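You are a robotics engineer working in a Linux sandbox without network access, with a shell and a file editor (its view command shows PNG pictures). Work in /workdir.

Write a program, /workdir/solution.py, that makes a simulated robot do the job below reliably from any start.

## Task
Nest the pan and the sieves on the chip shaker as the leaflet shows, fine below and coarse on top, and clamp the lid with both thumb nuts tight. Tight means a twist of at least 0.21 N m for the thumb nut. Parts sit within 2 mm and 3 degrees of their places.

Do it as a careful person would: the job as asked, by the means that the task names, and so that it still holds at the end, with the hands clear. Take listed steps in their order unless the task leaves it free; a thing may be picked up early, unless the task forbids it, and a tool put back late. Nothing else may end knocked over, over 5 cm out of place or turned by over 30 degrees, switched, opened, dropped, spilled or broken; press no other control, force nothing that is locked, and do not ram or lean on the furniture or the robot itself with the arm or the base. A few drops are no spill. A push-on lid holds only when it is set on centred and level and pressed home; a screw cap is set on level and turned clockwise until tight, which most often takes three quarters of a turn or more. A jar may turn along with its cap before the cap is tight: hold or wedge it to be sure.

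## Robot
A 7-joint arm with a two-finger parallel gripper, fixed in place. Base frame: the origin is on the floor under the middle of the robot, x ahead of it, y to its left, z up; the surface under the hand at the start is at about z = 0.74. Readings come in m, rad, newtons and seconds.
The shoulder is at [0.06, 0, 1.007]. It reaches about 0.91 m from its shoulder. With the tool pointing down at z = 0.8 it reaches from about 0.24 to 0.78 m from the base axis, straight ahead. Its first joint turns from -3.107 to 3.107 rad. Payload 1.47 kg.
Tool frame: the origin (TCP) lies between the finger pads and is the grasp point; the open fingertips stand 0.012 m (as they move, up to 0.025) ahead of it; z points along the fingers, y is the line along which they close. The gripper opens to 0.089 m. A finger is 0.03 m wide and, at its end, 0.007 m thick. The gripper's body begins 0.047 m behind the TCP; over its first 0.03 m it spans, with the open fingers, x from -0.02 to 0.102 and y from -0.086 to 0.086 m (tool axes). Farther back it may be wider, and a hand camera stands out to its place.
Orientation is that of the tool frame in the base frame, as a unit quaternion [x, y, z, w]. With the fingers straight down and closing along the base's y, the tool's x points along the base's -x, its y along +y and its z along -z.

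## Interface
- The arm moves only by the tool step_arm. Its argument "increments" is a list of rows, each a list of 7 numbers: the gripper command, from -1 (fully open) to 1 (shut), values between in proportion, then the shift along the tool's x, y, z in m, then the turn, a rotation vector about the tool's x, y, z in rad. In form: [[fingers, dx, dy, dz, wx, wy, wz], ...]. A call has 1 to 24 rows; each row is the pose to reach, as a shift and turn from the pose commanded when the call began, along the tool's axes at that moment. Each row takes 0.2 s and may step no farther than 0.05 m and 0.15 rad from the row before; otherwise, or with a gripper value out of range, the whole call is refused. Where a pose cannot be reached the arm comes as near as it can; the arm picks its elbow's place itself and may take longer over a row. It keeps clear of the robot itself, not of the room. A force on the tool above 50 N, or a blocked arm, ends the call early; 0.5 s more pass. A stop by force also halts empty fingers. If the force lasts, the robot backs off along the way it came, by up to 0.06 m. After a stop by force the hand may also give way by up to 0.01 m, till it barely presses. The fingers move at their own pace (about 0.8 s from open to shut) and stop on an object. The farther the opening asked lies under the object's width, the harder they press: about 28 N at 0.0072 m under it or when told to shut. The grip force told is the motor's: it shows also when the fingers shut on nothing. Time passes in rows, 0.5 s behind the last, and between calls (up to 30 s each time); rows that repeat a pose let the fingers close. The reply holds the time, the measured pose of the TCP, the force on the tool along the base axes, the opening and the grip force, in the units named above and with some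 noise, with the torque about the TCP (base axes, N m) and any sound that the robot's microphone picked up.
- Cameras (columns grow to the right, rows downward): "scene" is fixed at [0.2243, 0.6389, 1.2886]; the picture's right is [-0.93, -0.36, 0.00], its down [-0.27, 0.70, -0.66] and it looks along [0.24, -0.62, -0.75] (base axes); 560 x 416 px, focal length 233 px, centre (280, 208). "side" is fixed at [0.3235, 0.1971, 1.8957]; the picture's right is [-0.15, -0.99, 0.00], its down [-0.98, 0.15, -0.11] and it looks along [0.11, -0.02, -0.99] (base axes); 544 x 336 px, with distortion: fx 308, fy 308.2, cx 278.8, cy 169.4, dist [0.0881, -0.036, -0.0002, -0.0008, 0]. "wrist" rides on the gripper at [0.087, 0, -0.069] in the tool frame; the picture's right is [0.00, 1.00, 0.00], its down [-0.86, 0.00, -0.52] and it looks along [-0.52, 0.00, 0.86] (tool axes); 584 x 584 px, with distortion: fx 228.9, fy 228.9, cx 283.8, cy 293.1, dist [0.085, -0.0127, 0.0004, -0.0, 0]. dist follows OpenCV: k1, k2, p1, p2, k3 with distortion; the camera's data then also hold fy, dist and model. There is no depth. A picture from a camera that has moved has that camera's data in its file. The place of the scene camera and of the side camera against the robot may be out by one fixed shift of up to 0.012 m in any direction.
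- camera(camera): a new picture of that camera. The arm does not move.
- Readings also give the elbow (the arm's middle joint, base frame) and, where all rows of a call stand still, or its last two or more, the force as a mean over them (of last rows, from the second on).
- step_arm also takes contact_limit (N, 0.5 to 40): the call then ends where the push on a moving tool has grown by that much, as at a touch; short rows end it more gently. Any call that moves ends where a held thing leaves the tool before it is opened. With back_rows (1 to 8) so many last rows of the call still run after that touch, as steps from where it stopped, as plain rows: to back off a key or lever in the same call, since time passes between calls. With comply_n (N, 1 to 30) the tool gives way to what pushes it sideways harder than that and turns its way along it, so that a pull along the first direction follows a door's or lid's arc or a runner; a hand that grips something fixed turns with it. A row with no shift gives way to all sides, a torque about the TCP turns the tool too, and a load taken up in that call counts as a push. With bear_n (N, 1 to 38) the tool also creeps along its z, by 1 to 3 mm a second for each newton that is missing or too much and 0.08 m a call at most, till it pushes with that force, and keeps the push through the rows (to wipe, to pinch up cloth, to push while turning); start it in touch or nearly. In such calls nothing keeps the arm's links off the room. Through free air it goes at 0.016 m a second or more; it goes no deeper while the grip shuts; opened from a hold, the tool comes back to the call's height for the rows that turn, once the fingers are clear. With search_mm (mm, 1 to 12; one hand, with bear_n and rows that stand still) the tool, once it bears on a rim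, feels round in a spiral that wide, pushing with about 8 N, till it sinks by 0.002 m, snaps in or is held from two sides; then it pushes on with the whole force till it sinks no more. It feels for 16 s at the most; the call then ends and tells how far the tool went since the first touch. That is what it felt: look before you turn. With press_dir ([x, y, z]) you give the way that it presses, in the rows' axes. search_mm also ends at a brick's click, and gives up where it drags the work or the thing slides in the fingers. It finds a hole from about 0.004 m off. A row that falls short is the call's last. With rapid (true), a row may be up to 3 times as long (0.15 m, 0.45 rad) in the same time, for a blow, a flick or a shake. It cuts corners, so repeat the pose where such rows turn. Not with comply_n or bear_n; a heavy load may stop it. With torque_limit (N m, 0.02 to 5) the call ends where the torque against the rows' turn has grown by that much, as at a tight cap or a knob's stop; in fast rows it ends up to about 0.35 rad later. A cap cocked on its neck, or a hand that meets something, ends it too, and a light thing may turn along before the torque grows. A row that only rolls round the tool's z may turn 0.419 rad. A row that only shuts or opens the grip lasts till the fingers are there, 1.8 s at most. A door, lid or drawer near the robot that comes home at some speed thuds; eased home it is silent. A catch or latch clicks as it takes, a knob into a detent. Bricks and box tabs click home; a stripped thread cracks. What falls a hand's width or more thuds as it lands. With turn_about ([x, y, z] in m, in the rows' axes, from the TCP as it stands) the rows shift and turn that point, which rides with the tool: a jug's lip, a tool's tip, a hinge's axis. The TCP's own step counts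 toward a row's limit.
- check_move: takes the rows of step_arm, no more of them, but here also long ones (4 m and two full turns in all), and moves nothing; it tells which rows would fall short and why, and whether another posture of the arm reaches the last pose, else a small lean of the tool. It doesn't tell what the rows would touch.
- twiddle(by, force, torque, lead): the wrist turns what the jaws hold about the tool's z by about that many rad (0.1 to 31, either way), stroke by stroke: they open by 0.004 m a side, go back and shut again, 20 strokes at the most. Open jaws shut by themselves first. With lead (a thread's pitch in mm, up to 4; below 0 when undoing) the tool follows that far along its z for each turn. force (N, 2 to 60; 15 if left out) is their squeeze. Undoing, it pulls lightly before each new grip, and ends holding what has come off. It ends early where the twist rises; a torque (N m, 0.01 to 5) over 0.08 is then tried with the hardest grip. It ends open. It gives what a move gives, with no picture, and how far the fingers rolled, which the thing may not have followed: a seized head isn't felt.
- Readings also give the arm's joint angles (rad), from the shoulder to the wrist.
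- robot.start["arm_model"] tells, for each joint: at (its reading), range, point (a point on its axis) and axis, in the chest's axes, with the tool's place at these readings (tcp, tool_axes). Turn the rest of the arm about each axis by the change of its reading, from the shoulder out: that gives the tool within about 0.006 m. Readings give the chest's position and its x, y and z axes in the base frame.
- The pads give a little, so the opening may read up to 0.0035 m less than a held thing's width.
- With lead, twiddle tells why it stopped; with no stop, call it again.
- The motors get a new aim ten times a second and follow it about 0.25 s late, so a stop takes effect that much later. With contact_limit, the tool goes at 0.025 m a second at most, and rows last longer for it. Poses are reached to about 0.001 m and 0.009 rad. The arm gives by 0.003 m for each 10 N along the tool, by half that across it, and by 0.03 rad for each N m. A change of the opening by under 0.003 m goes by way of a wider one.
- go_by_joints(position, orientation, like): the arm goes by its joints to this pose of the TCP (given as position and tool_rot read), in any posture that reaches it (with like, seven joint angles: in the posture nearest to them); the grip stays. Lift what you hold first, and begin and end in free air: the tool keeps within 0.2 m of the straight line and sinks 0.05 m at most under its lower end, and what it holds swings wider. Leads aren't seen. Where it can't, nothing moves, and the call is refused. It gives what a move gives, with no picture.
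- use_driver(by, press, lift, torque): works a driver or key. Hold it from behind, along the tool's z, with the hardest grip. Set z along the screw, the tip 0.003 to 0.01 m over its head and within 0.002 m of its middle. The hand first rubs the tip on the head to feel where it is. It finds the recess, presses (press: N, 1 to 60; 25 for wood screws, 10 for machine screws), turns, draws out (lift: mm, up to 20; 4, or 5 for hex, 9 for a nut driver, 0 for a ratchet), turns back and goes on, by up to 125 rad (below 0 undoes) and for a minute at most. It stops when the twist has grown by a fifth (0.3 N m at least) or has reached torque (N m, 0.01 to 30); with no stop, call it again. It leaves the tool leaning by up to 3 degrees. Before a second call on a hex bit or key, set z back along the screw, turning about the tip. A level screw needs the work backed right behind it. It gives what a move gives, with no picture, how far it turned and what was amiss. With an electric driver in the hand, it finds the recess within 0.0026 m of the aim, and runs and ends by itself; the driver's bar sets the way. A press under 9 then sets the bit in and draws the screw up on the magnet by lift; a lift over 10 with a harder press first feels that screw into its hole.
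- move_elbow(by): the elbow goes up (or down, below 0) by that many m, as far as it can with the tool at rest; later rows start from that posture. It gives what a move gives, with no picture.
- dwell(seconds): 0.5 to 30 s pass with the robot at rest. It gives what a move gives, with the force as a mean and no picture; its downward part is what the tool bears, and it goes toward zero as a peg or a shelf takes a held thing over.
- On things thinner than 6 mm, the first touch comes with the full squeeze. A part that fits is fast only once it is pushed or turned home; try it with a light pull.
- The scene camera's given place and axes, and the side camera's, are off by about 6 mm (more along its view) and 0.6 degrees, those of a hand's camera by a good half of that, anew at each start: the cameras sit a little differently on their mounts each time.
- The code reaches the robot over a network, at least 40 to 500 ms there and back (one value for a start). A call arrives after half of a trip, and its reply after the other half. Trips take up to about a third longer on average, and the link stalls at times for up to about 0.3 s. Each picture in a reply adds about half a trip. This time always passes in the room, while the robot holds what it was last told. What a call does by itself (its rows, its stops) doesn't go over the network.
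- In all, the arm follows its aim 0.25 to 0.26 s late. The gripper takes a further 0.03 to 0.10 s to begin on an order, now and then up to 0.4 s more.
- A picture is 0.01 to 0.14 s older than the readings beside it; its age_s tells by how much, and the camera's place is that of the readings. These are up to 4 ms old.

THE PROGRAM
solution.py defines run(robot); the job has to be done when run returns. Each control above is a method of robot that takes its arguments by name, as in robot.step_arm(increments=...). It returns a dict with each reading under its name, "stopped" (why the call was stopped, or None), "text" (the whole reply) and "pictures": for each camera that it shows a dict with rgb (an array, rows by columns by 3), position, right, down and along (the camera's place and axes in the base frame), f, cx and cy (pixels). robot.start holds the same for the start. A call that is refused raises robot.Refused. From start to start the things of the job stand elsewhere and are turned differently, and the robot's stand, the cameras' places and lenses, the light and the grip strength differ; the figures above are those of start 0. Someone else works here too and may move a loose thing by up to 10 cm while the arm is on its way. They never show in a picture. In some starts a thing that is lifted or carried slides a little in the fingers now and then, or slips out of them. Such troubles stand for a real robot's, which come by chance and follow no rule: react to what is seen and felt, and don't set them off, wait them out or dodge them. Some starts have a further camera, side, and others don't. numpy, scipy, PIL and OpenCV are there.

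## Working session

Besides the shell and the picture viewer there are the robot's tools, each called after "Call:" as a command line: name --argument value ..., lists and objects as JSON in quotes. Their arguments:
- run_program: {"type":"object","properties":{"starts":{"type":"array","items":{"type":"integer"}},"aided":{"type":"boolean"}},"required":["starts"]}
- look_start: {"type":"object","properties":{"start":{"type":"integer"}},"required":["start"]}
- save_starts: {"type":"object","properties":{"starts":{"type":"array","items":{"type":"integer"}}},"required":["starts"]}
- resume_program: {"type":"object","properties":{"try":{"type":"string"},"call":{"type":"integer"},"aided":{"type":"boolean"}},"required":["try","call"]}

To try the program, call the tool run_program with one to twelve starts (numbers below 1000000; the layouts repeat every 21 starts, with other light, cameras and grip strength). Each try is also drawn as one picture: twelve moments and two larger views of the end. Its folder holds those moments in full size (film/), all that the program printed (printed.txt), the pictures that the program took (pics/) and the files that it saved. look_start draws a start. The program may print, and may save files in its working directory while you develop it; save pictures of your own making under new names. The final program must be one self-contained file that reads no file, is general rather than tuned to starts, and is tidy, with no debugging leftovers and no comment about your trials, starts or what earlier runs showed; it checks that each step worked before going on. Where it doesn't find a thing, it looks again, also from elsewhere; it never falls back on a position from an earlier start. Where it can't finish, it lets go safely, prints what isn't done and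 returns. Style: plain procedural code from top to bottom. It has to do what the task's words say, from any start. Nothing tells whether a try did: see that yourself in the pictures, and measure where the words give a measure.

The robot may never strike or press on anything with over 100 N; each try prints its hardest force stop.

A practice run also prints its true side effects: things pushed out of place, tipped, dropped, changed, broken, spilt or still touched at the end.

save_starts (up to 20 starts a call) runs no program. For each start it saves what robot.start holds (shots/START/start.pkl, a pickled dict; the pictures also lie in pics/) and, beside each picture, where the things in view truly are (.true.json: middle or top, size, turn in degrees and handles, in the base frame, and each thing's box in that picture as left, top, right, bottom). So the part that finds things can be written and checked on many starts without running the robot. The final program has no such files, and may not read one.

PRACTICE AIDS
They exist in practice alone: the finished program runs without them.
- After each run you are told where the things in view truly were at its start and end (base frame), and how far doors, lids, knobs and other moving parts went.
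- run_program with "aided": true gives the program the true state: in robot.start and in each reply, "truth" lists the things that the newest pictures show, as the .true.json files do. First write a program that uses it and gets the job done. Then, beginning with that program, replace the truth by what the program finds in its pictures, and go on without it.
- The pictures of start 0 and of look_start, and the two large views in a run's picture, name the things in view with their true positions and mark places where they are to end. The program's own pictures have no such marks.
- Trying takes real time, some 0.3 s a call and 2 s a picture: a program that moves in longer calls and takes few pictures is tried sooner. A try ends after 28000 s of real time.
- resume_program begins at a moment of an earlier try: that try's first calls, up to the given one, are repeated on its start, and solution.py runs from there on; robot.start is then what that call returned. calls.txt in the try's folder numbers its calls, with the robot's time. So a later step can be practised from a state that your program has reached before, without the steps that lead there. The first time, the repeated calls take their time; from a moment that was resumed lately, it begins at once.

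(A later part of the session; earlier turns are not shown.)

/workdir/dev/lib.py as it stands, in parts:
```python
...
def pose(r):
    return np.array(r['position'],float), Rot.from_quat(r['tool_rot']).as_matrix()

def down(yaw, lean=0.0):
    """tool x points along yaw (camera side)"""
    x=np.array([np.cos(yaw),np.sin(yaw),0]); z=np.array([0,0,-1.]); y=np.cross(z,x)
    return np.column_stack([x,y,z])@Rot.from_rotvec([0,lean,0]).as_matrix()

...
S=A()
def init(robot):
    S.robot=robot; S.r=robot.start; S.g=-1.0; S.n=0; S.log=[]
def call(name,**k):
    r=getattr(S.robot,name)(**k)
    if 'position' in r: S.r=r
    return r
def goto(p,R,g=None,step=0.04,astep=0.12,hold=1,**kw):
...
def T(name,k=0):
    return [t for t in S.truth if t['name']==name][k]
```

```bash
cd /workdir; ls runs/004_start0 runs/004_start0/*/ | head -100; cat runs/004_start0/printed.txt | cut -c1-400 | head -120; cat runs/004_start0/calls.txt | cut -c1-200 | head -20
```

```text
runs/004_start0:
calls.txt
catch_pan0.pkl
clamp_lid0.pkl
coarse_sieve0.pkl
film
film.png
fine_sieve0.pkl
leaf1.pkl
leaf2.pkl
leaf3.pkl
medium_sieve0.pkl
pics
printed.txt
sh1.pkl
solution.py
thumb_nut0.pkl
thumb_nut1.pkl

runs/004_start0/film/:
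00_0s.png
01_7s.png
02_12s.png
03_18s.png
04_25s.png
05_33s.png
06_38s.png
07_43s.png
08_49s.png
09_55s.png
10_60s.png
11_61s.png

runs/004_start0/pics/:
000_scene.json
000_scene.png
000_side.json
000_side.png
000_wrist.json
000_wrist.png
003_wrist.json
003_wrist.png
006_wrist.json
006_wrist.png
008_wrist.json
008_wrist.png
012_wrist.json
012_wrist.png
017_wrist.json
017_wrist.png
022_wrist.json
022_wrist.png
027_wrist.json
027_wrist.png
032_wrist.json
032_wrist.png
038_wrist.json
038_wrist.png
043_wrist.json
043_wrist.png
048_wrist.json
048_wrist.png
dict_keys(['stopped', 'text', 't', 'position', 'tool_rot', 'ft_force', 'ft_torque', 'finger_gap', 'gripper_force', 'joint angles', 'elbow', 'chest position', 'chest axes', 'truth', 'pictures', 'arm_model'])
[{'name': 'chip shaker', 'centre': [0.674, 0.108, 0.844], 'size': [0.2, 0.14, 0.208], 'yaw': 137.0, 'tilt': 0, 'foot_top_z': [0.74, 0.947]}, {'name': 'catch pan', 'centre': [0.679, -0.118, 0.761], 'size': [0.102, 0.102, 0.042], 'yaw': -83.0, 'tilt': 0, 'foot_top_z': [0.74, 0.782]}, {'name': 'fine sieve', 'centre': [0.409, 0.519, 0.761], 'size': [0.102, 0.102, 0.042], 'yaw': 47.0, 'tilt': 0, 'foot_
dict_keys(['stopped', 'text', 't', 'position', 'tool_rot', 'ft_force', 'ft_torque', 'finger_gap', 'gripper_force', 'joint angles', 'elbow', "joints allow a turn about the tool's z of", 'chest position', 'chest axes', 'truth', 'pictures']) t: 2.1
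position: [0.5993, 0.1004, 1.0803]
tool_rot: [-0.001, 1.0, -0.001, 0.0]
ft_force: [-0.1, -0.2, 1.0]
ft_torque: [-0.02, 0.01, 0.03]
finger_gap: 0.0889
gripper_force: 0.1
joint angles: [2.396, -0.635, -1.73, 1.358, -0.63, 1.649, -2.571]
elbow: [0.2282, -0.0846, 1.2385]
joints allow a turn about the tool's z of: [5.934, -0.698]
chest position: [0.0001, 0.0001, 1.0069]
chest axes: [[1.0, 0.0001, 0.0], [-0.0001, 1.0, 0.0], [0.0, 0.0, 1.0]] dict_keys([])
t: 4.0
position: [0.7201, 0.1196, 1.0194]
tool_rot: [0.0, 0.995, 0.002, 0.098]
ft_force: [0.1, 0.3, -0.2]
ft_torque: [0.01, 0.01, 0.03]
finger_gap: 0.0889
gripper_force: 0.1
joint angles: [2.69, -0.866, -1.923, 1.138, -0.899, 1.438, -2.569]
elbow: [0.2929, -0.0587, 1.1817]
joints allow a turn about the tool's z of: [5.76, -0.524]
chest position: [0.0001, -0.0, 1.0069]
chest axes: [[1.0, 0.0, 0.0], [0.0, 1.0, 0.0], [0.0, 0.0, 1.0]]
taken
t: 6.6
position: [0.7603, 0.2007, 0.979]
tool_rot: [0.0, 0.995, -0.003, 0.1]
ft_force: [-0.2, 0.2, -0.5]
ft_torque: [-0.01, 0.0, 0.0]
finger_gap: 0.0889
gripper_force: 0.0
joint angles: [3.065, -1.203, -1.663, 0.67, -1.386, 1.639, -2.546]
elbow: [0.3394, 0.0315, 1.107]
joints allow a turn about the tool's z of: [5.585, -0.524]
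chest position: [0.0001, -0.0, 1.0069]
chest axes: [[1.0, 0.0, 0.0], [0.0, 1.0, 0.0], [0.0, 0.0, 1.0]]
t: 9.2
position: [0.76, 0.0493, 0.9902]
tool_rot: [0.001, 0.995, 0.0, 0.1]
ft_force: [0.9, 0.1, 0.6]
ft_torque: [0.0, -0.01, 0.01]
finger_gap: 0.0889
gripper_force: 0.1
joint angles: [2.642, -1.169, -1.585, 0.972, -1.323, 1.606, -2.644]
elbow: [0.322, -0.083, 1.1175]
joints allow a turn about the tool's z of: [5.76, -0.349]
chest position: [0.0001, -0.0, 1.0069]
chest axes: [[1.0, -0.0001, 0.0], [0.0001, 1.0, 0.0], [0.0, 0.0, 1.0]]
catch pan t: 20.0
position: [0.6791, -0.1166, 0.8201]
tool_rot: [0.096, 0.995, -0.002, -0.001]
ft_force: [-0.1, 0.3, 0.4]
ft_torque: [0.01, -0.02, -0.02]
finger_gap: 0.0889
gripper_force: 0.1
joint angles: [2.166, -1.346, -1.669, 1.388, -1.333, 1.522, -2.553]
elbow: [0.2632, -0.2079, 1.0662]
joints allow a turn about the tool's z of: [5.76, -0.524]
chest position: [0.0001, -0.0, 1.0069]
chest axes: [[1.0, 0.0, 0.0], [0.0, 1.0, 0.0], [0.0, 0.0, 1.0]]
medium sieve t: 27.0
position: [0.6412, -0.3097, 0.8194]
tool_rot: [0.241, 0.971, 0.0, -0.001]
ft_force: [-0.3, -0.7, -0.1]
ft_torque: [0.01, -0.01, -0.02]
finger_gap: 0.0889
gripper_force: 0.0
joint angles: [1.974, -1.363, -1.693, 1.21, -1.333, 1.534, -2.632]
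elbow: [0.219, -0.2444, 1.0591]
joints allow a turn about the tool's z of: [5.76, -0.349]
chest position: [0.0001, -0.0, 1.0069]
chest axes: [[1.0, 0.0, 0.0], [0.0, 1.0, 0.0], [0.0, 0.0, 1.0]]
thumb nut t: 34.9
position: [0.3838, -0.1794, 0.7799]
tool_rot: [0.252, 0.968, 0.0, -0.004]
ft_force: [0.4, -0.9, 0.3]
ft_torque: [-0.04, -0.01, -0.01]
finger_gap: 0.0889
gripper_force: 0.1
joint angles: [1.091, -1.415, -1.543, 2.477, -1.447, 1.471, -2.211]
elbow: [-0.0283, -0.2822, 1.0529]
joints allow a turn about the tool's z of: [5.934, -0.698]
chest position: [-0.0, -0.0, 1.0069]
chest axes: [[1.0, 0.0, 0.0001], [0.0, 1.0, 0.0], [-0.0001, 0.0, 1.0]]
thumb nut t: 42.7
position: [0.4915, 0.0468, 0.7794]
tool_rot: [-0.053, 0.999, -0.002, -0.001]
ft_force: [-0.4, -0.3, -0.5]
ft_torque: [-0.04, 0.01, -0.02]
finger_gap: 0.0889
gripper_force: 0.1
joint angles: [1.892, -1.189, -1.66, 2.265, -1.323, 1.267, -2.29]
elbow: [0.1983, -0.2423, 1.1122]
joints allow a turn about the tool's z of: [5.934, -0.698]
chest position: [0.0001, -0.0, 1.0069]
chest axes: [[1.0, 0.0, 0.0], [0.0, 1.0, 0.0], [0.0, 0.0, 1.0]]
clamp lid t: 50.6
position: [0.5299, 0.3489, 0.8201]
tool_rot: [-0.312, 0.95, 0.0, 0.0]
ft_force: [-0.9, 0.3, 0.6]
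ft_torque: [0.02, -0.01, 0.03]
finger_gap: 0.0889
gripper_force: 0.0
joint angles: [2.861, -1.15, -1.798, 1.641, -1.155, 1.335, -2.515]
elbow: [0.3404, -0.0241, 1.118]
joints allow a turn about the tool's z of: [5.76, -0.524]
chest position: [0.0001, -0.0, 1.0069]
chest axes: [[1.0, 0.0, 0.0], [0.0, 1.0, 0.0], [0.0, 0.0, 1.0]]
fine sieve t: 55.8
position: [0.4851, 0.4133, 0.9935]
tool_rot: [-0.374, 0.928, 0.001, 0.0]
ft_force: [0.2, 0.3, -0.8]
ft_torque: [0.0, 0.0, 0.01]
finger_gap: 0.0889
gripper_force: 0.1
joint angles: [3.065, -1.018, -1.571, 1.349, -1.028, 1.684, -2.604]
elbow: [0.3126, 0.0309, 1.163]
1 2.1 s step_arm
2 4.0 s step_arm
3 4.4 s camera
4 6.6 s step_arm
5 7.0 s camera
6 9.2 s step_arm
7 9.6 s camera
8 11.9 s step_arm
9 13.6 s step_arm
10 13.9 s camera
11 15.4 s step_arm
12 17.9 s step_arm
13 20.0 s step_arm
14 20.4 s camera
15 22.7 s step_arm
16 24.9 s step_arm
17 27.0 s step_arm
18 27.4 s camera
19 29.9 s step_arm
20 32.5 s step_arm
```

View /workdir/runs/004_start0/film.png

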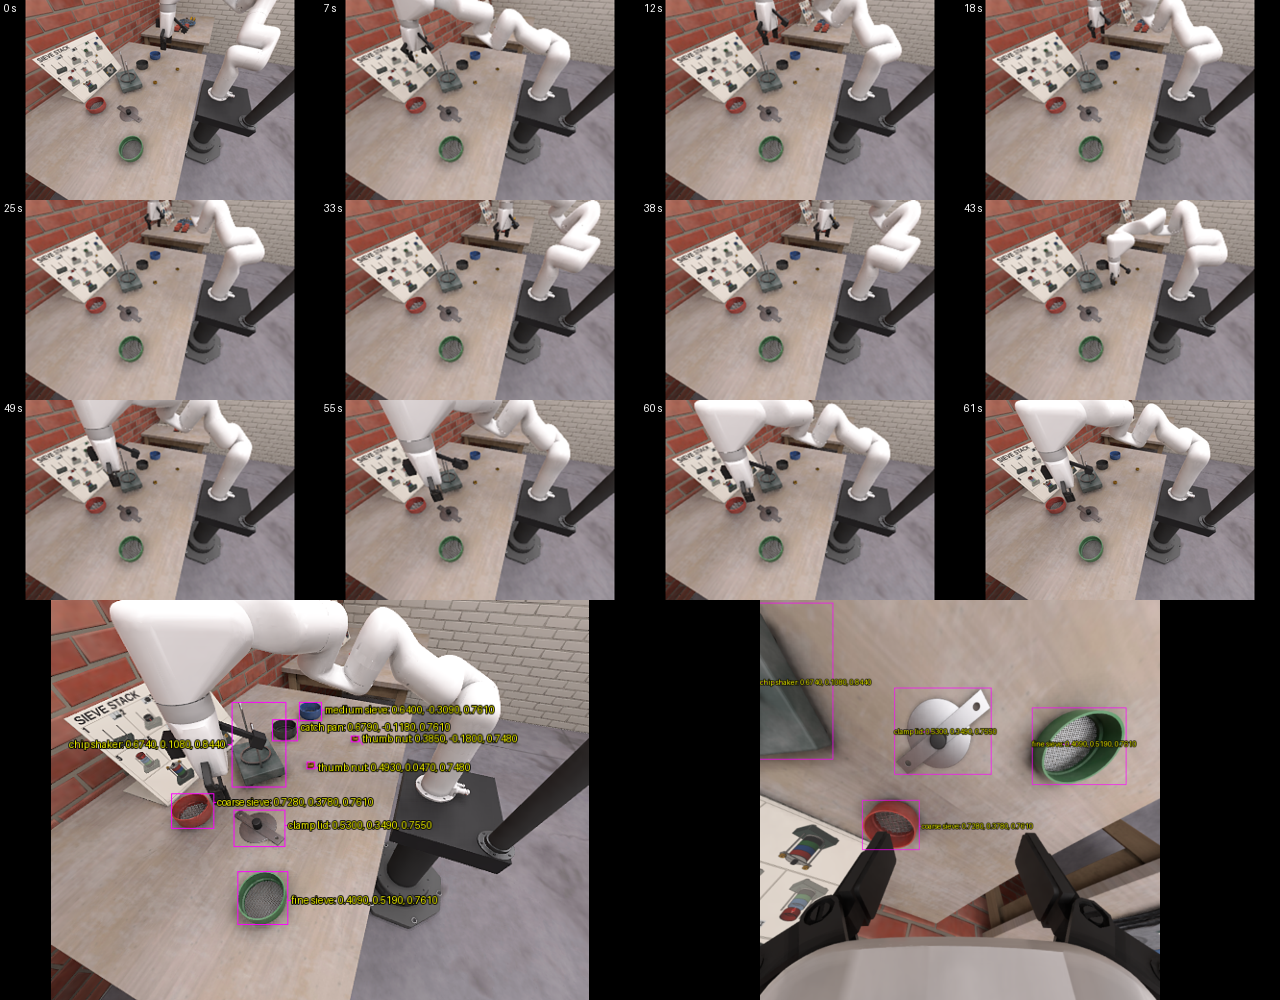

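```bash
cd /workdir/runs/004_start0/pics; python3 -c "
import cv2,numpy as np
a=[cv2.imread(f'{n:03d}_wrist.png') for n in (3,6,8)]
cv2.imwrite('/tmp/a.png',cv2.resize(np.hstack([x[::-1,::-1] for x in a[:2]]),None,fx=1.7,fy=1.7,interpolation=cv2.INTER_CUBIC))
a=[cv2.imread(f'{n:03d}_wrist.png') for n in (12,17,22,27,32,38)]
cv2.imwrite('/tmp/b.png',np.vstack([np.hstack(a[:3]),np.hstack(a[3:])]))
"
```

```text
(no output)
```

View /tmp/a.png

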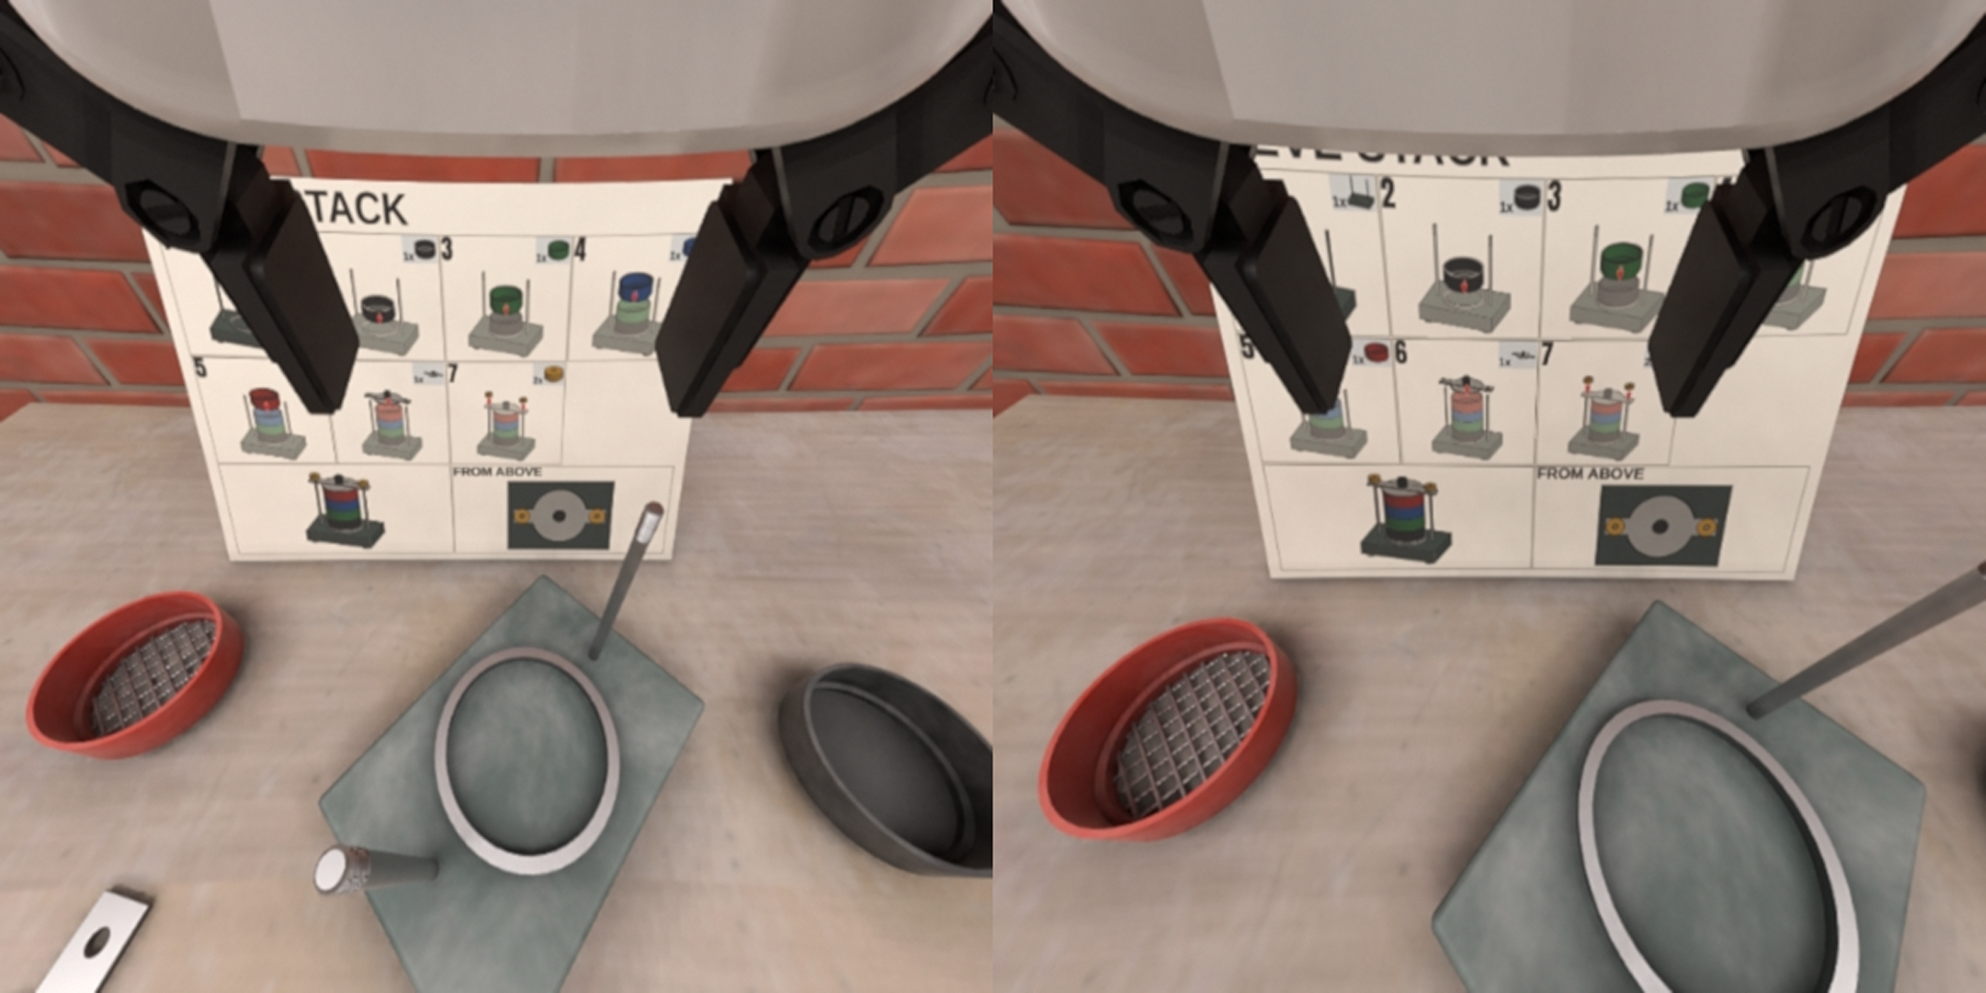

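View /tmp/b.png

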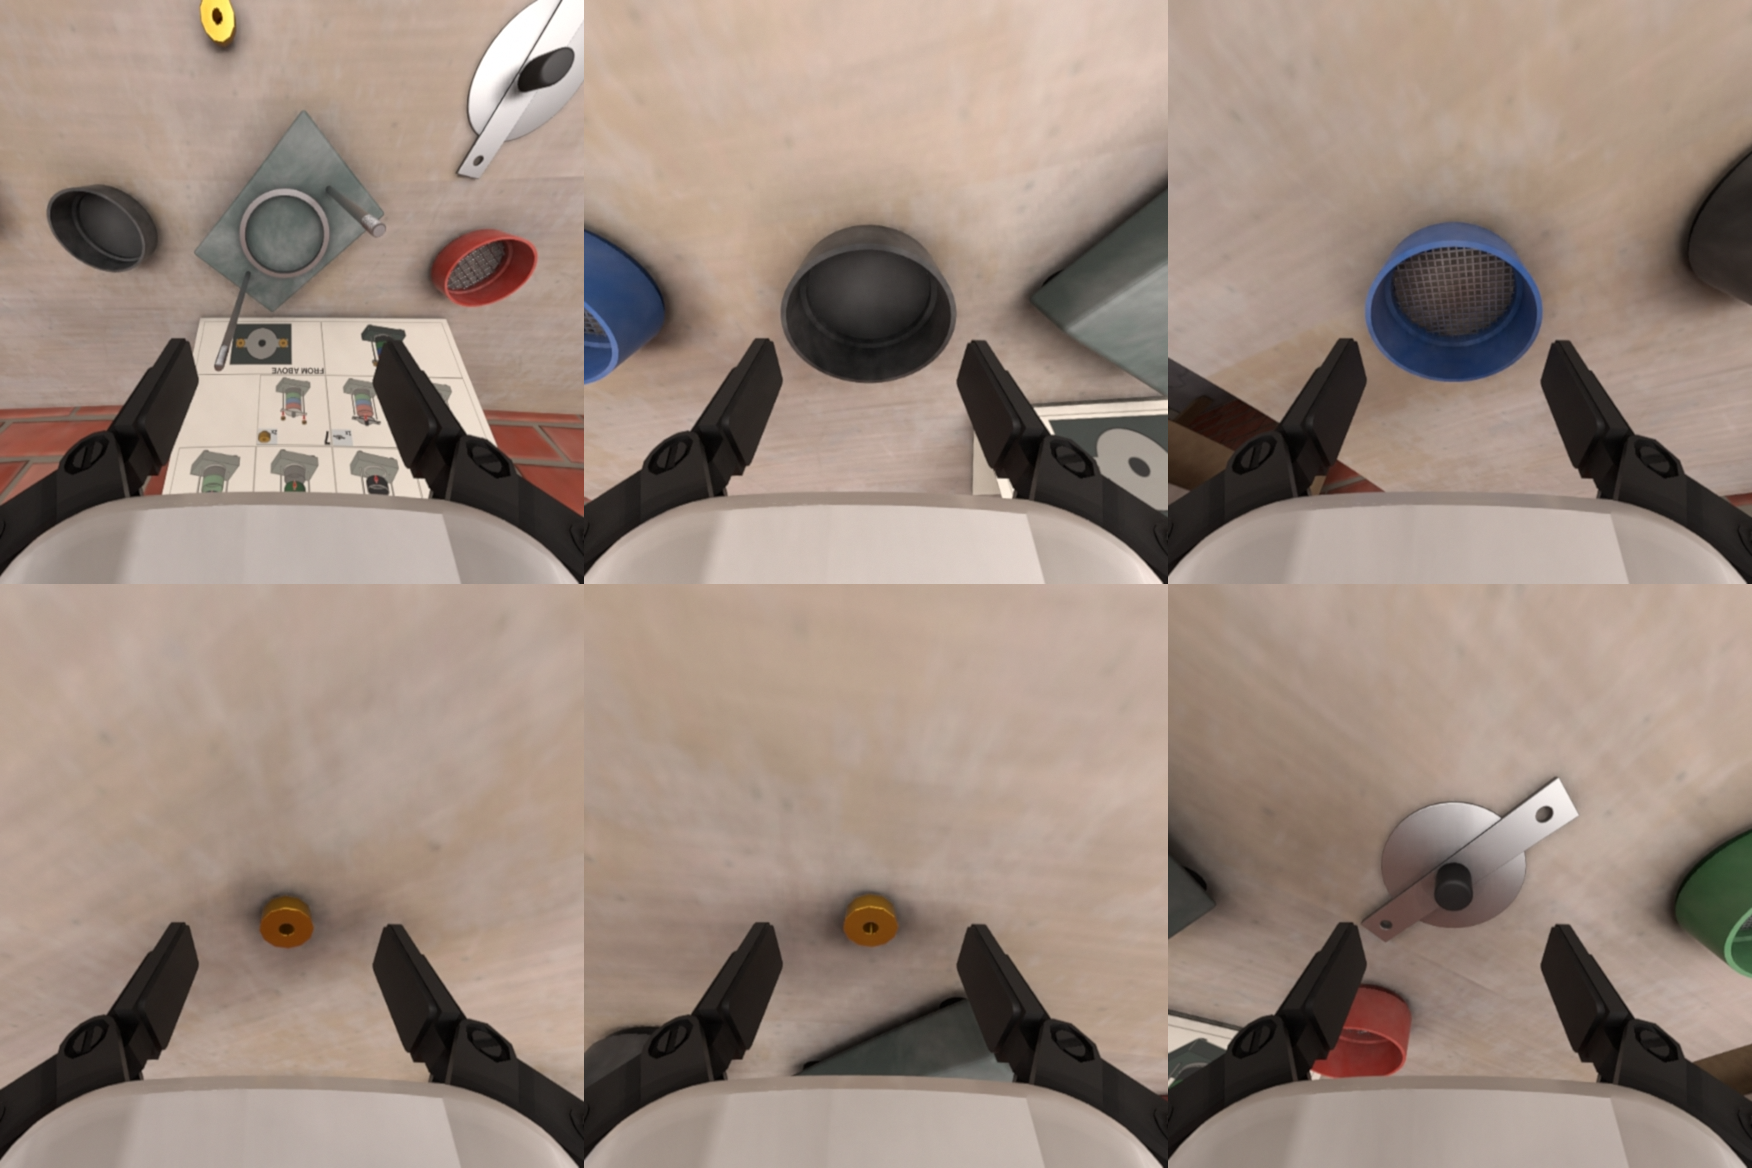

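```bash
cd /workdir; cat > t4.py <<'E'
import pickle, json, numpy as np
from scipy.spatial.transform import Rotation as Rot
np.set_printoptions(precision=4,suppress=True,linewidth=150)
def fk(m,q):
    R=np.eye(3); t=np.zeros(3); pts=[]; axs=[]
    for a,p,w,v in zip(m['at'],m['point'],m['axis'],q):
        w=np.array(w); w=w/np.linalg.norm(w); p=np.array(p)
        pts.append(R@p+t); axs.append(R@w)
        Q=Rot.from_rotvec(w*(v-a)).as_matrix()
        t=R@(p-Q@p)+t; R=R@Q
    return R@np.array(m['tcp'])+t, R@np.array(m['tool_axes']).T, np.array(pts), np.array(axs)
for i in (0,1,4,7):
    s=pickle.load(open(f'shots/{i}/start.pkl','rb'))
    m=s['arm_model']
    p,R,pts,axs=fk(m,np.zeros(7))
    print(p);print(R);print(np.hstack([pts,axs]))
m=pickle.load(open(f'shots/0/start.pkl','rb'))['arm_model']
for i in range(1,12):
    s=pickle.load(open(f'shots/{i}/start.pkl','rb'))
    p,R,pts,axs=fk(m,s['joint angles'])
    print(p+[0,0,1.007]-s['position'])
r=pickle.load(open('runs/004_start0/sh1.pkl','rb')); print(r.keys(), {k:v for k,v in r['pictures']['wrist'].items() if k!='rgb'})
E
python3 t4.py
```

```text
[-0.0412 -0.0001  0.8824]
[[-1.     -0.0001 -0.0001]
 [ 0.0001 -1.     -0.0001]
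 [-0.0001 -0.0001  1.    ]]
[[ 0.06    0.      0.      0.      0.      1.    ]
 [ 0.06    0.      0.     -0.      1.      0.    ]
 [ 0.06    0.      0.293  -0.0001 -0.0001  1.    ]
 [ 0.1125  0.      0.293   0.      1.      0.    ]
 [ 0.0349 -0.0001  0.6356 -0.0001 -0.      1.    ]
 [ 0.0349 -0.0001  0.6356  0.0001  1.      0.0001]
 [-0.0411 -0.      0.7326 -0.0001 -0.0001  1.    ]]
[-0.0411  0.0001  0.8822]
[[-1.      0.     -0.0001]
 [-0.     -1.      0.0001]
 [-0.0001  0.0001  1.    ]]
[[ 0.06    0.      0.      0.      0.      1.    ]
 [ 0.06    0.      0.     -0.0001  1.      0.    ]
 [ 0.06    0.      0.293  -0.      0.      1.    ]
 [ 0.1125 -0.      0.293  -0.      1.     -0.    ]
 [ 0.035   0.      0.6354 -0.0001  0.0001  1.    ]
 [ 0.035   0.      0.6354  0.      1.     -0.0001]
 [-0.0411  0.0001  0.7324 -0.0001  0.0001  1.    ]]
[-0.041  -0.      0.8823]
[[-1.      0.0001 -0.    ]
 [-0.0001 -1.     -0.    ]
 [-0.     -0.      1.    ]]
[[ 0.06    0.      0.      0.      0.      1.    ]
 [ 0.06    0.      0.      0.      1.      0.    ]
 [ 0.06   -0.      0.293  -0.0001  0.      1.    ]
 [ 0.1125 -0.      0.293  -0.      1.     -0.    ]
 [ 0.035   0.      0.6356  0.      0.0001  1.    ]
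 [ 0.035   0.      0.6356 -0.      1.     -0.    ]
 [-0.041   0.      0.7325 -0.     -0.      1.    ]]
[-0.041   0.0001  0.8823]
[[-1.      0.0001  0.    ]
 [-0.0001 -1.      0.0001]
 [ 0.      0.0001  1.    ]]
[[ 0.06    0.      0.      0.      0.      1.    ]
 [ 0.06    0.      0.     -0.      1.      0.    ]
 [ 0.06    0.      0.2931  0.0001 -0.      1.    ]
 [ 0.1126  0.      0.293   0.0001  1.     -0.    ]
 [ 0.0351  0.0001  0.6355 -0.      0.0001  1.    ]
 [ 0.0351  0.0001  0.6355 -0.      1.     -0.0001]
 [-0.041   0.0001  0.7325  0.      0.0001  1.    ]]
[-0.0001  0.     -0.    ]
[ 0.0006  0.0001 -0.0002]
[-0.0005 -0.0009  0.0005]
[-0.0002 -0.0002  0.0002]
[-0.0002 -0.0007 -0.0002]
[-0.0003 -0.0002  0.0002]
[-0.0004  0.0004 -0.0003]
[ 0.0001 -0.0002  0.0002]
[-0.0004  0.     -0.0005]
[-0.     -0.0003 -0.0002]
[0.0002 0.0001 0.0001]
dict_keys(['stopped', 'text', 'taken', 'truth', 'pictures']) {'position': array([0.586 , 0.1075, 1.0685]), 'right': array([-0.0001,  1.    ,  0.0005]), 'down': array([ 0.8579, -0.0002,  0.5137]), 'along': array([ 0.5137,  0.0004, -0.8579]), 'f': 228.9, 'cx': 283.8, 'cy': 293.1, 'fy': 228.9, 'dist': array([ 0.085 , -0.0127,  0.0004, -0.    ,  0.    ]), 'model': 'radial', 'age_s': 0.03}
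```

```bash
cd /workdir; cat >> dev/lib.py <<'E'

PTS=np.array([[0.06,0,1.007],[0.06,0,1.007],[0.06,0,1.3],[0.1125,0,1.3],[0.035,0,1.6425],[0.035,0,1.6425],[-0.041,0,1.7395]])
AXS=np.array([[0,0,1.],[0,1,0],[0,0,1],[0,1,0],[0,0,1],[0,1,0],[0,0,1]])
TCP0=np.array([-0.041,0,1.8893]); R00=np.diag([-1.,-1,1])
LIM=np.array([[-3.05433, 3.05433], [-2.02458, 2.05949], [-3.05433, 3.05433], [-0.05236, 3.15905], [-3.05433, 3.05433], [-1.65806, 3.10669], [-3.05433, 3.05433]])
def fk(q):
    R=np.eye(3); t=np.zeros(3); pts=[]; axs=[]
    for p,w,v in zip(PTS,AXS,q):
        pts.append(R@p+t); axs.append(R@w)
        Q=cv2.Rodrigues(w*v)[0]
        t=R@(p-Q@p)+t; R=R@Q
    return R@TCP0+t, R@R00, np.array(pts), np.array(axs)
def ik(p,R,q0=None):
    az=np.arctan2(p[1],p[0]-0.06)
    if q0 is None:
        yaw=np.arctan2(R[1,1],R[0,1])+np.pi/2
        q0=np.array([az,0.4,0,1.5,0,1.2,(az-yaw+np.pi)%(2*np.pi)-np.pi])
    q=q0.copy()
    for it in range(100):
        t,Q,pts,axs=fk(q)
        e=np.r_[p-t,0.3*Rot.from_matrix(R@Q.T).as_rotvec(),-0.02*q[2]]
        J=np.vstack([np.cross(axs,t-pts).T,0.3*axs.T,0.02*np.eye(7)[2]])
        dq=np.linalg.solve(J.T@J+1e-4*np.eye(7),J.T@e)
        q=np.clip(q+np.clip(dq,-.2,.2),LIM[:,0],LIM[:,1])
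        if np.abs(dq).max()<1e-5: break
    return q,np.linalg.norm(e[:6])
def jgo(p,R):
    q,e=ik(np.array(p),R)
    return call('go_by_joints',position=[float(v) for v in p],orientation=[float(v) for v in Rot.from_matrix(R).as_quat()],like=[float(v) for v in q])
def shot(name,cam='wrist'):
    r=call('camera',camera=cam)
    r['state']={k:v for k,v in S.r.items() if k!='pictures'}
    pickle.dump(r,open(f'{name}.pkl','wb'))
    return r
def brief(tag=''):
    r=S.r
    print(tag,'t',r['t'],r['position'],r['tool_rot'],'F',r['ft_force'],'M',r['ft_torque'],'gap',r['finger_gap'],r['gripper_force'],'q',r['joint angles'],r['stopped'] or '')
    extra=[l for l in r['text'].split('\n') if l.split(':')[0] not in ('t','position','tool_rot','ft_force','ft_torque','finger_gap','gripper_force','joint angles','elbow','chest position','chest axes',"joints allow a turn about the tool's z of")]
    if extra: print('    ',extra)
E
cat > dev/ex2.py <<'E'
def run(robot):
    init(robot)
    S.truth=robot.start['truth']
    c=np.array(T('chip shaker')['centre'])
    az=np.arctan2(c[1],c[0]-0.06)
    p,R=pose(S.r)
    goto([p[0],p[1],1.12],R); brief()
    jgo([c[0],c[1],1.1],down(az)); brief('j')
    k=0
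    for dy in (0,-1.3,-2.6,-1.3,0,1.3,2.6):
        R=down(az+dy)
        goto(np.r_[c[:2],1.0]+R[:,0]*0.0,R,hold=3); brief(dy); shot(f'cal{k}'); k+=1
    # side views of the shaker
    yw=np.radians(T('chip shaker')['yaw'])
    a=yw+np.pi/2
    if np.cos(a-az)>0: a+=np.pi
    R=down(az+2.6)
    for a,z,d,l in ((az+2.6,1.0,0.04,-0.4),(az+2.6,0.98,0.04,-0.8)):
        R=down(a,l); u=np.array([np.cos(a),np.sin(a),0])
        goto(np.r_[c[:2],z]+u*d,R,hold=3); brief(); shot(f'cal{k}'); k+=1
    goto(np.r_[c[:2],1.05],down(az+1.3))
    goto(np.r_[c[:2],1.05],down(az))
    for nm,kk in (('coarse sieve',0),('fine sieve',0),('clamp lid',0),('thumb nut',0)):
        c=np.array(T(nm,kk)['centre'])
        p,R=pose(S.r)
        goto([p[0],p[1],1.05],R)
        az=np.arctan2(c[1],c[0]-0.06)
        goto(np.r_[c[:2],1.05],down(az)); brief(nm)
        for dy in (0,-1.5,1.5):
            goto(np.r_[c[:2],0.98],down(az+dy))
            goto(np.r_[c[:2],c[2]+0.045],down(az+dy),hold=3); brief(); shot(nm.split()[0]+str(k)); k+=1
            goto(np.r_[c[:2],0.98],down(az+dy))
E
cat dev/lib.py dev/ex2.py > solution.py; python3 -c "
import json
for o in json.load(open('shots/15/pics/000_scene.true.json'))['things']: print(o)"
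```

```text
{'name': 'chip shaker', 'centre': [0.663, -0.147, 0.844], 'size': [0.2, 0.14, 0.208], 'yaw': 13.0, 'tilt': 0, 'foot_top_z': [0.74, 0.947], 'box': [314, 166, 379, 240]}
{'name': 'catch pan', 'centre': [0.67, -0.407, 0.761], 'size': [0.102, 0.102, 0.042], 'yaw': -5.0, 'tilt': 0, 'foot_top_z': [0.74, 0.782], 'box': [379, 185, 407, 206]}
{'name': 'fine sieve', 'centre': [0.647, 0.218, 0.761], 'size': [0.102, 0.102, 0.042], 'yaw': 4.0, 'tilt': 0, 'foot_top_z': [0.74, 0.782], 'box': [246, 239, 278, 270]}
{'name': 'medium sieve', 'centre': [0.434, -0.34, 0.761], 'size': [0.102, 0.102, 0.042], 'yaw': 102.0, 'tilt': 0, 'foot_top_z': [0.74, 0.782], 'box': [414, 220, 449, 247]}
{'name': 'coarse sieve', 'centre': [0.628, 0.043, 0.761], 'size': [0.102, 0.102, 0.042], 'yaw': 92.0, 'tilt': 0, 'foot_top_z': [0.74, 0.782], 'box': [295, 225, 325, 253]}
{'name': 'clamp lid', 'centre': [0.439, 0.112, 0.755], 'size': [0.176, 0.106, 0.03], 'yaw': -32.0, 'tilt': 0, 'foot_top_z': [0.74, 0.77], 'box': [309, 267, 346, 318]}
{'name': 'thumb nut', 'centre': [0.47, -0.105, 0.748], 'size': [0.03, 0.03, 0.016], 'yaw': 8.0, 'tilt': 0, 'foot_top_z': [0.74, 0.756], 'box': [369, 250, 379, 259]}
{'name': 'thumb nut', 'centre': [0.573, -0.279, 0.748], 'size': [0.03, 0.03, 0.016], 'yaw': -119.0, 'tilt': 0, 'foot_top_z': [0.74, 0.756], 'box': [383, 216, 392, 224]}
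```

Call:
run_program --starts '[18]' --aided true

```text
start 18: the program ran to its end; ended at 149 s after 82 calls; force stops 0; side effects: none; picture: runs/005_start18/film.png
truly, at the start (base frame, m): chip shaker middle [0.47, -0.222, 0.844], turned 6.0 degrees; catch pan middle [0.66, -0.457, 0.761], turned -135.0 degrees; fine sieve middle [0.59, 0.138, 0.761], turned -24.0 degrees; medium sieve middle [0.455, -0.599, 0.761], turned -135.0 degrees; coarse sieve middle [0.66, -0.015, 0.761], turned -89.0 degrees; clamp lid middle [0.388, 0.017, 0.755], turned 31.0 degrees; thumb nut middle [0.664, -0.178, 0.748], turned 20.0 degrees; thumb nut middle [0.621, -0.322, 0.748], turned -22.0 degrees
truly, at the end (base frame, m): chip shaker middle [0.47, -0.222, 0.844], turned 6.0 degrees; catch pan middle [0.66, -0.457, 0.761], turned -135.0 degrees; fine sieve middle [0.59, 0.138, 0.761], turned -24.0 degrees; medium sieve middle [0.455, -0.599, 0.761], turned -135.0 degrees; coarse sieve middle [0.66, -0.015, 0.761], turned -89.0 degrees; clamp lid middle [0.388, 0.017, 0.755], turned 31.0 degrees; thumb nut middle [0.664, -0.178, 0.748], turned 20.0 degrees; thumb nut middle [0.621, -0.322, 0.748], turned -22.0 degrees; leaflet middle [0.954, -0.233, 0.873], turned -86.0 degrees
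'mean force: [0.17, -0.1, -0.27]']
fine sieve t 69.0 [0.591, 0.1373, 1.0495] [0.992, 0.125, 0.0, 0.0] F [0.3, 0.1, 0.4] M [-0.01, 0.02, 0.01] gap 0.0888 0.0 q [-0.281, 0.293, 0.644, 1.496, -0.176, 1.412, 0.12] 
 t 72.4 [0.589, 0.1381, 0.8065] [0.992, 0.125, 0.0, -0.004] F [0.1, 0.5, 0.6] M [0.02, 0.03, 0.02] gap 0.0888 0.0 q [-0.246, 0.531, 0.548, 1.904, -0.365, 0.806, 0.246] 
     ['mean force: [0.36, 0.02, -0.23]']
 t 79.8 [0.5891, 0.1378, 0.8038] [0.812, -0.584, -0.001, -0.001] F [-0.2, 0.0, -0.4] M [0.05, 0.01, -0.02] gap 0.0888 0.1 q [-0.091, 0.497, 0.375, 1.909, -0.246, 0.78, 1.665] 
     ['mean force: [0.07, 0.12, -0.17]']
 t 90.5 [0.5889, 0.1372, 0.8058] [0.641, 0.768, -0.001, 0.0] F [0.0, 0.7, -0.9] M [0.0, 0.01, -0.02] gap 0.0888 0.2 q [-0.38, 0.588, 0.709, 1.892, -0.503, 0.85, -1.162] 
     ['mean force: [0.29, -0.12, -0.34]']
clamp lid t 97.4 [0.3891, 0.0169, 1.0501] [1.0, 0.026, 0.0, 0.0] F [-1.0, 1.1, -0.4] M [-0.02, 0.01, -0.02] gap 0.0888 0.1 q [-0.759, -0.653, 0.599, 2.264, 0.351, 1.45, -0.36] 
 t 100.7 [0.3893, 0.0178, 0.7992] [1.0, 0.022, -0.001, 0.0] F [0.4, -1.8, -0.5] M [0.01, -0.02, -0.01] gap 0.0888 0.1 q [-0.894, -0.213, 1.004, 2.731, 0.344, 0.555, -0.243] 
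     ['mean force: [0.49, -0.07, -0.83]']
 t 108.2 [0.385, 0.0196, 0.8007] [0.749, -0.663, 0.0, -0.001] F [-0.5, 0.8, 0.0] M [0.0, -0.03, -0.01] gap 0.0888 0.0 q [-1.26, -0.667, 1.424, 2.683, 0.962, 0.841, 0.813] 
     ['mean force: [0.47, -0.16, -0.03]']
 t 118.8 [0.3856, 0.0176, 0.7993] [0.713, 0.701, 0.001, -0.004] F [0.4, 0.0, -0.4] M [-0.02, -0.01, -0.01] gap 0.0888 0.2 q [-0.428, -0.152, 0.503, 2.751, 0.159, 0.532, -1.62] 
     ['mean force: [0.25, 0.16, -0.38]']
thumb nut t 125.9 [0.6646, -0.1776, 1.0512] [0.99, -0.142, 0.001, -0.003] F [-0.9, -0.6, -0.1] M [0.04, 0.02, -0.03] gap 0.0888 0.1 q [-0.468, 0.639, 0.335, 0.932, -0.192, 1.599, 0.084] 
 t 129.2 [0.6626, -0.1772, 0.7949] [0.99, -0.142, 0.0, 0.002] F [0.3, 0.1, -0.7] M [0.02, 0.02, 0.01] gap 0.0888 0.1 q [-0.52, 0.754, 0.307, 1.499, -0.265, 0.93, 0.152] 
     ['mean force: [0.42, -0.2, -0.3]']
 t 136.9 [0.6638, -0.1807, 0.7938] [-0.628, 0.778, 0.0, 0.0] F [0.9, 1.2, 0.3] M [0.0, -0.02, 0.01] gap 0.0888 0.0 q [-0.361, 0.74, 0.093, 1.489, -0.079, 0.916, 1.539] 
     ['mean force: [0.02, -0.09, -0.23]']
 t 147.5 [0.6655, -0.1771, 0.7923] [0.822, 0.57, 0.0, -0.001] F [-0.1, 0.3, -0.1] M [-0.04, -0.01, 0.02] gap 0.0888 0.1 q [-0.689, 0.827, 0.55, 1.468, -0.48, 0.984, -1.229] 
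     ['mean force: [-0.05, -0.26, -0.66]']
```

```bash
cd /workdir/runs/005_start18; head -30 printed.txt; python3 -c "
import cv2,numpy as np,pickle,glob,re
fs=sorted(glob.glob('*.pkl'),key=lambda f:int(re.findall(r'\d+',f)[0]))
a=[pickle.load(open(f,'rb'))['pictures']['wrist']['rgb'][...,::-1] for f in fs]
cv2.imwrite('/tmp/b.png',np.vstack([np.hstack(a[:3]),np.hstack(a[3:6]),np.hstack(a[6:9])]))
g=cv2.cvtColor(a[0].copy(),cv2.COLOR_BGR2GRAY).astype(np.float32)
g2=cv2.cvtColor(a[12].copy(),cv2.COLOR_BGR2GRAY).astype(np.float32)
f=lambda g:np.clip(128+25*(cv2.GaussianBlur(g,(0,0),1)-cv2.GaussianBlur(g,(0,0),5)),0,255)
cv2.imwrite('/tmp/a.png',np.hstack([f(g),f(g2)]))
"
```

```text
 t 1.4 [0.3777, -0.3182, 1.119] [0.0, 1.0, 0.0, 0.0] F [0.3, 0.1, 0.2] M [0.0, -0.02, 0.0] gap 0.0888 0.1 q [-0.775, -0.084, -0.01, 1.698, -0.002, 1.525, 2.356] 
j t 4.8 [0.4696, -0.2218, 1.1005] [0.969, -0.246, 0.002, -0.001] F [0.4, 0.6, 1.2] M [-0.03, 0.01, 0.0] gap 0.0888 0.1 q [-0.541, -0.04, 0.042, 1.703, 0.005, 1.475, -0.003] 
0 t 6.6 [0.47, -0.2236, 1.0008] [0.969, -0.246, -0.001, 0.001] F [0.4, -0.6, 0.3] M [0.01, -0.01, -0.01] gap 0.0888 0.1 q [-0.531, -0.028, 0.033, 1.976, -0.003, 1.196, 0.002] 
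     ['mean force: [0.38, 0.08, -0.19]']
-1.3 t 10.1 [0.4703, -0.2202, 0.998] [-0.624, 0.782, 0.001, -0.001] F [0.2, 0.1, -0.1] M [0.01, 0.04, -0.01] gap 0.0888 0.0 q [-0.529, -0.03, 0.035, 1.984, 0.0, 1.19, 1.3] 
     ['mean force: [0.06, 0.32, 0.13]']
-2.6 t 13.6 [0.4694, -0.2226, 1.0009] [-0.023, 1.0, 0.002, 0.0] F [-0.6, -0.2, 0.1] M [-0.02, 0.02, 0.0] gap 0.0888 0.1 q [-0.532, -0.031, 0.033, 1.977, 0.003, 1.196, 2.595] 
     ['mean force: [0.0, -0.17, 0.07]']
-1.3 t 17.1 [0.4701, -0.2213, 0.9997] [-0.623, 0.783, -0.002, -0.002] F [1.1, 0.1, 0.2] M [0.03, 0.05, -0.02] gap 0.0888 0.1 q [-0.497, -0.033, 0.005, 1.984, -0.003, 1.187, 1.306] 
     ['mean force: [0.19, -0.08, 0.17]']
0 t 20.6 [0.47, -0.2224, 1.0005] [0.97, -0.244, 0.002, 0.001] F [-0.5, 0.8, -0.3] M [-0.01, 0.05, 0.01] gap 0.0888 0.0 q [-0.468, -0.035, -0.028, 1.984, 0.0, 1.187, -0.002] 
     ['mean force: [-0.08, 0.41, -0.01]']
1.3 t 24.1 [0.47, -0.2226, 1.0009] [0.921, 0.389, 0.001, -0.005] F [0.9, -0.8, 0.1] M [0.0, 0.0, 0.0] gap 0.0888 0.1 q [-0.44, -0.024, -0.059, 1.97, 0.005, 1.203, -1.302] 
     ['mean force: [0.04, 0.1, -0.24]']
2.6 t 27.6 [0.4701, -0.2216, 0.9986] [0.495, 0.869, -0.002, 0.0] F [-0.3, 0.1, 0.5] M [0.0, -0.01, 0.01] gap 0.0888 0.1 q [-0.41, -0.031, -0.084, 1.984, -0.007, 1.187, -2.597] 
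     ['mean force: [0.09, -0.02, 0.11]']
 t 29.7 [0.4498, -0.188, 0.9983] [0.485, 0.851, -0.097, 0.174] F [0.1, -0.2, 0.2] M [-0.01, -0.02, 0.0] gap 0.0888 0.2 q [-0.403, -0.363, 0.045, 2.424, -0.325, 0.785, -2.265] 
     ['mean force: [-0.18, 0.23, 0.14]']
 t 31.8 [0.4493, -0.1861, 0.9813] [0.458, 0.799, -0.195, 0.337] F [-0.1, 0.0, 0.1] M [-0.02, -0.03, -0.03] gap 0.0888 0.0 q [-0.702, -0.476, 0.367, 2.669, -0.887, 0.435, -1.691] 
     ['mean force: [0.46, 0.12, -0.2]']
coarse sieve t 41.7 [0.6607, -0.0154, 1.0517] [1.0, -0.013, 0.0, 0.001] F [-0.4, -0.7, 0.0] M [0.02, -0.03, 0.01] gap 0.0888 0.1 q [-0.342, 0.497, 0.473, 1.178, -0.222, 1.515, 0.12] 
 t 45.1 [0.6568, -0.0131, 0.8051] [1.0, -0.011, -0.002, -0.003] F [-0.4, 0.1, 0.6] M [0.01, 0.02, -0.01] gap 0.0888 0.0 q [-0.372, 0.658, 0.421, 1.66, -0.318, 0.895, 0.194] 
     ['mean force: [0.42, 0.0, -0.18]']
 t 52.5 [0.658, -0.0158, 0.8031] [0.722, -0.692, 0.002, -0.001] F [-0.7, -0.3, 0.1] M [0.02, 0.04, -0.02] gap 0.0888 0.0 q [-0.211, 0.628, 0.222, 1.669, -0.173, 0.862, 1.609] 
     ['mean force: [0.42, -0.1, -0.32]']
 t 63.0 [0.6598, -0.0149, 0.8052] [0.74, 0.672, 0.001, -0.001] F [0.3, 0.2, -0.5] M [0.0, 0.0, -0.03] gap 0.0888 0.1 q [-0.534, 0.731, 0.634, 1.635, -0.504, 0.946, -1.196] 
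     ['mean force: [0.17, -0.1, -0.27]']
fine sieve t 69.0 [0.591, 0.1373, 1.0495] [0.992, 0.125, 0.0, 0.0] F [0.3, 0.1, 0.4] M [-0.01, 0.02, 0.01] gap 0.0888 0.0 q [-0.281, 0.293, 0.644, 1.496, -0.176, 1.412, 0.12] 
 t 72.4 [0.589, 0.1381, 0.8065] [0.992, 0.125, 0.0, -0.004] F [0.1, 0.5, 0.6] M [0.02, 0.03, 0.02] gap 0.0888 0.0 q [-0.246, 0.531, 0.548, 1.904, -0.365, 0.806, 0.246] 
     ['mean force: [0.36, 0.02, -0.23]'][ WARN:0@0.401] global loadsave.cpp:1063 imwrite_ Unsupported depth image for selected encoder is fallbacked to CV_8U.
```

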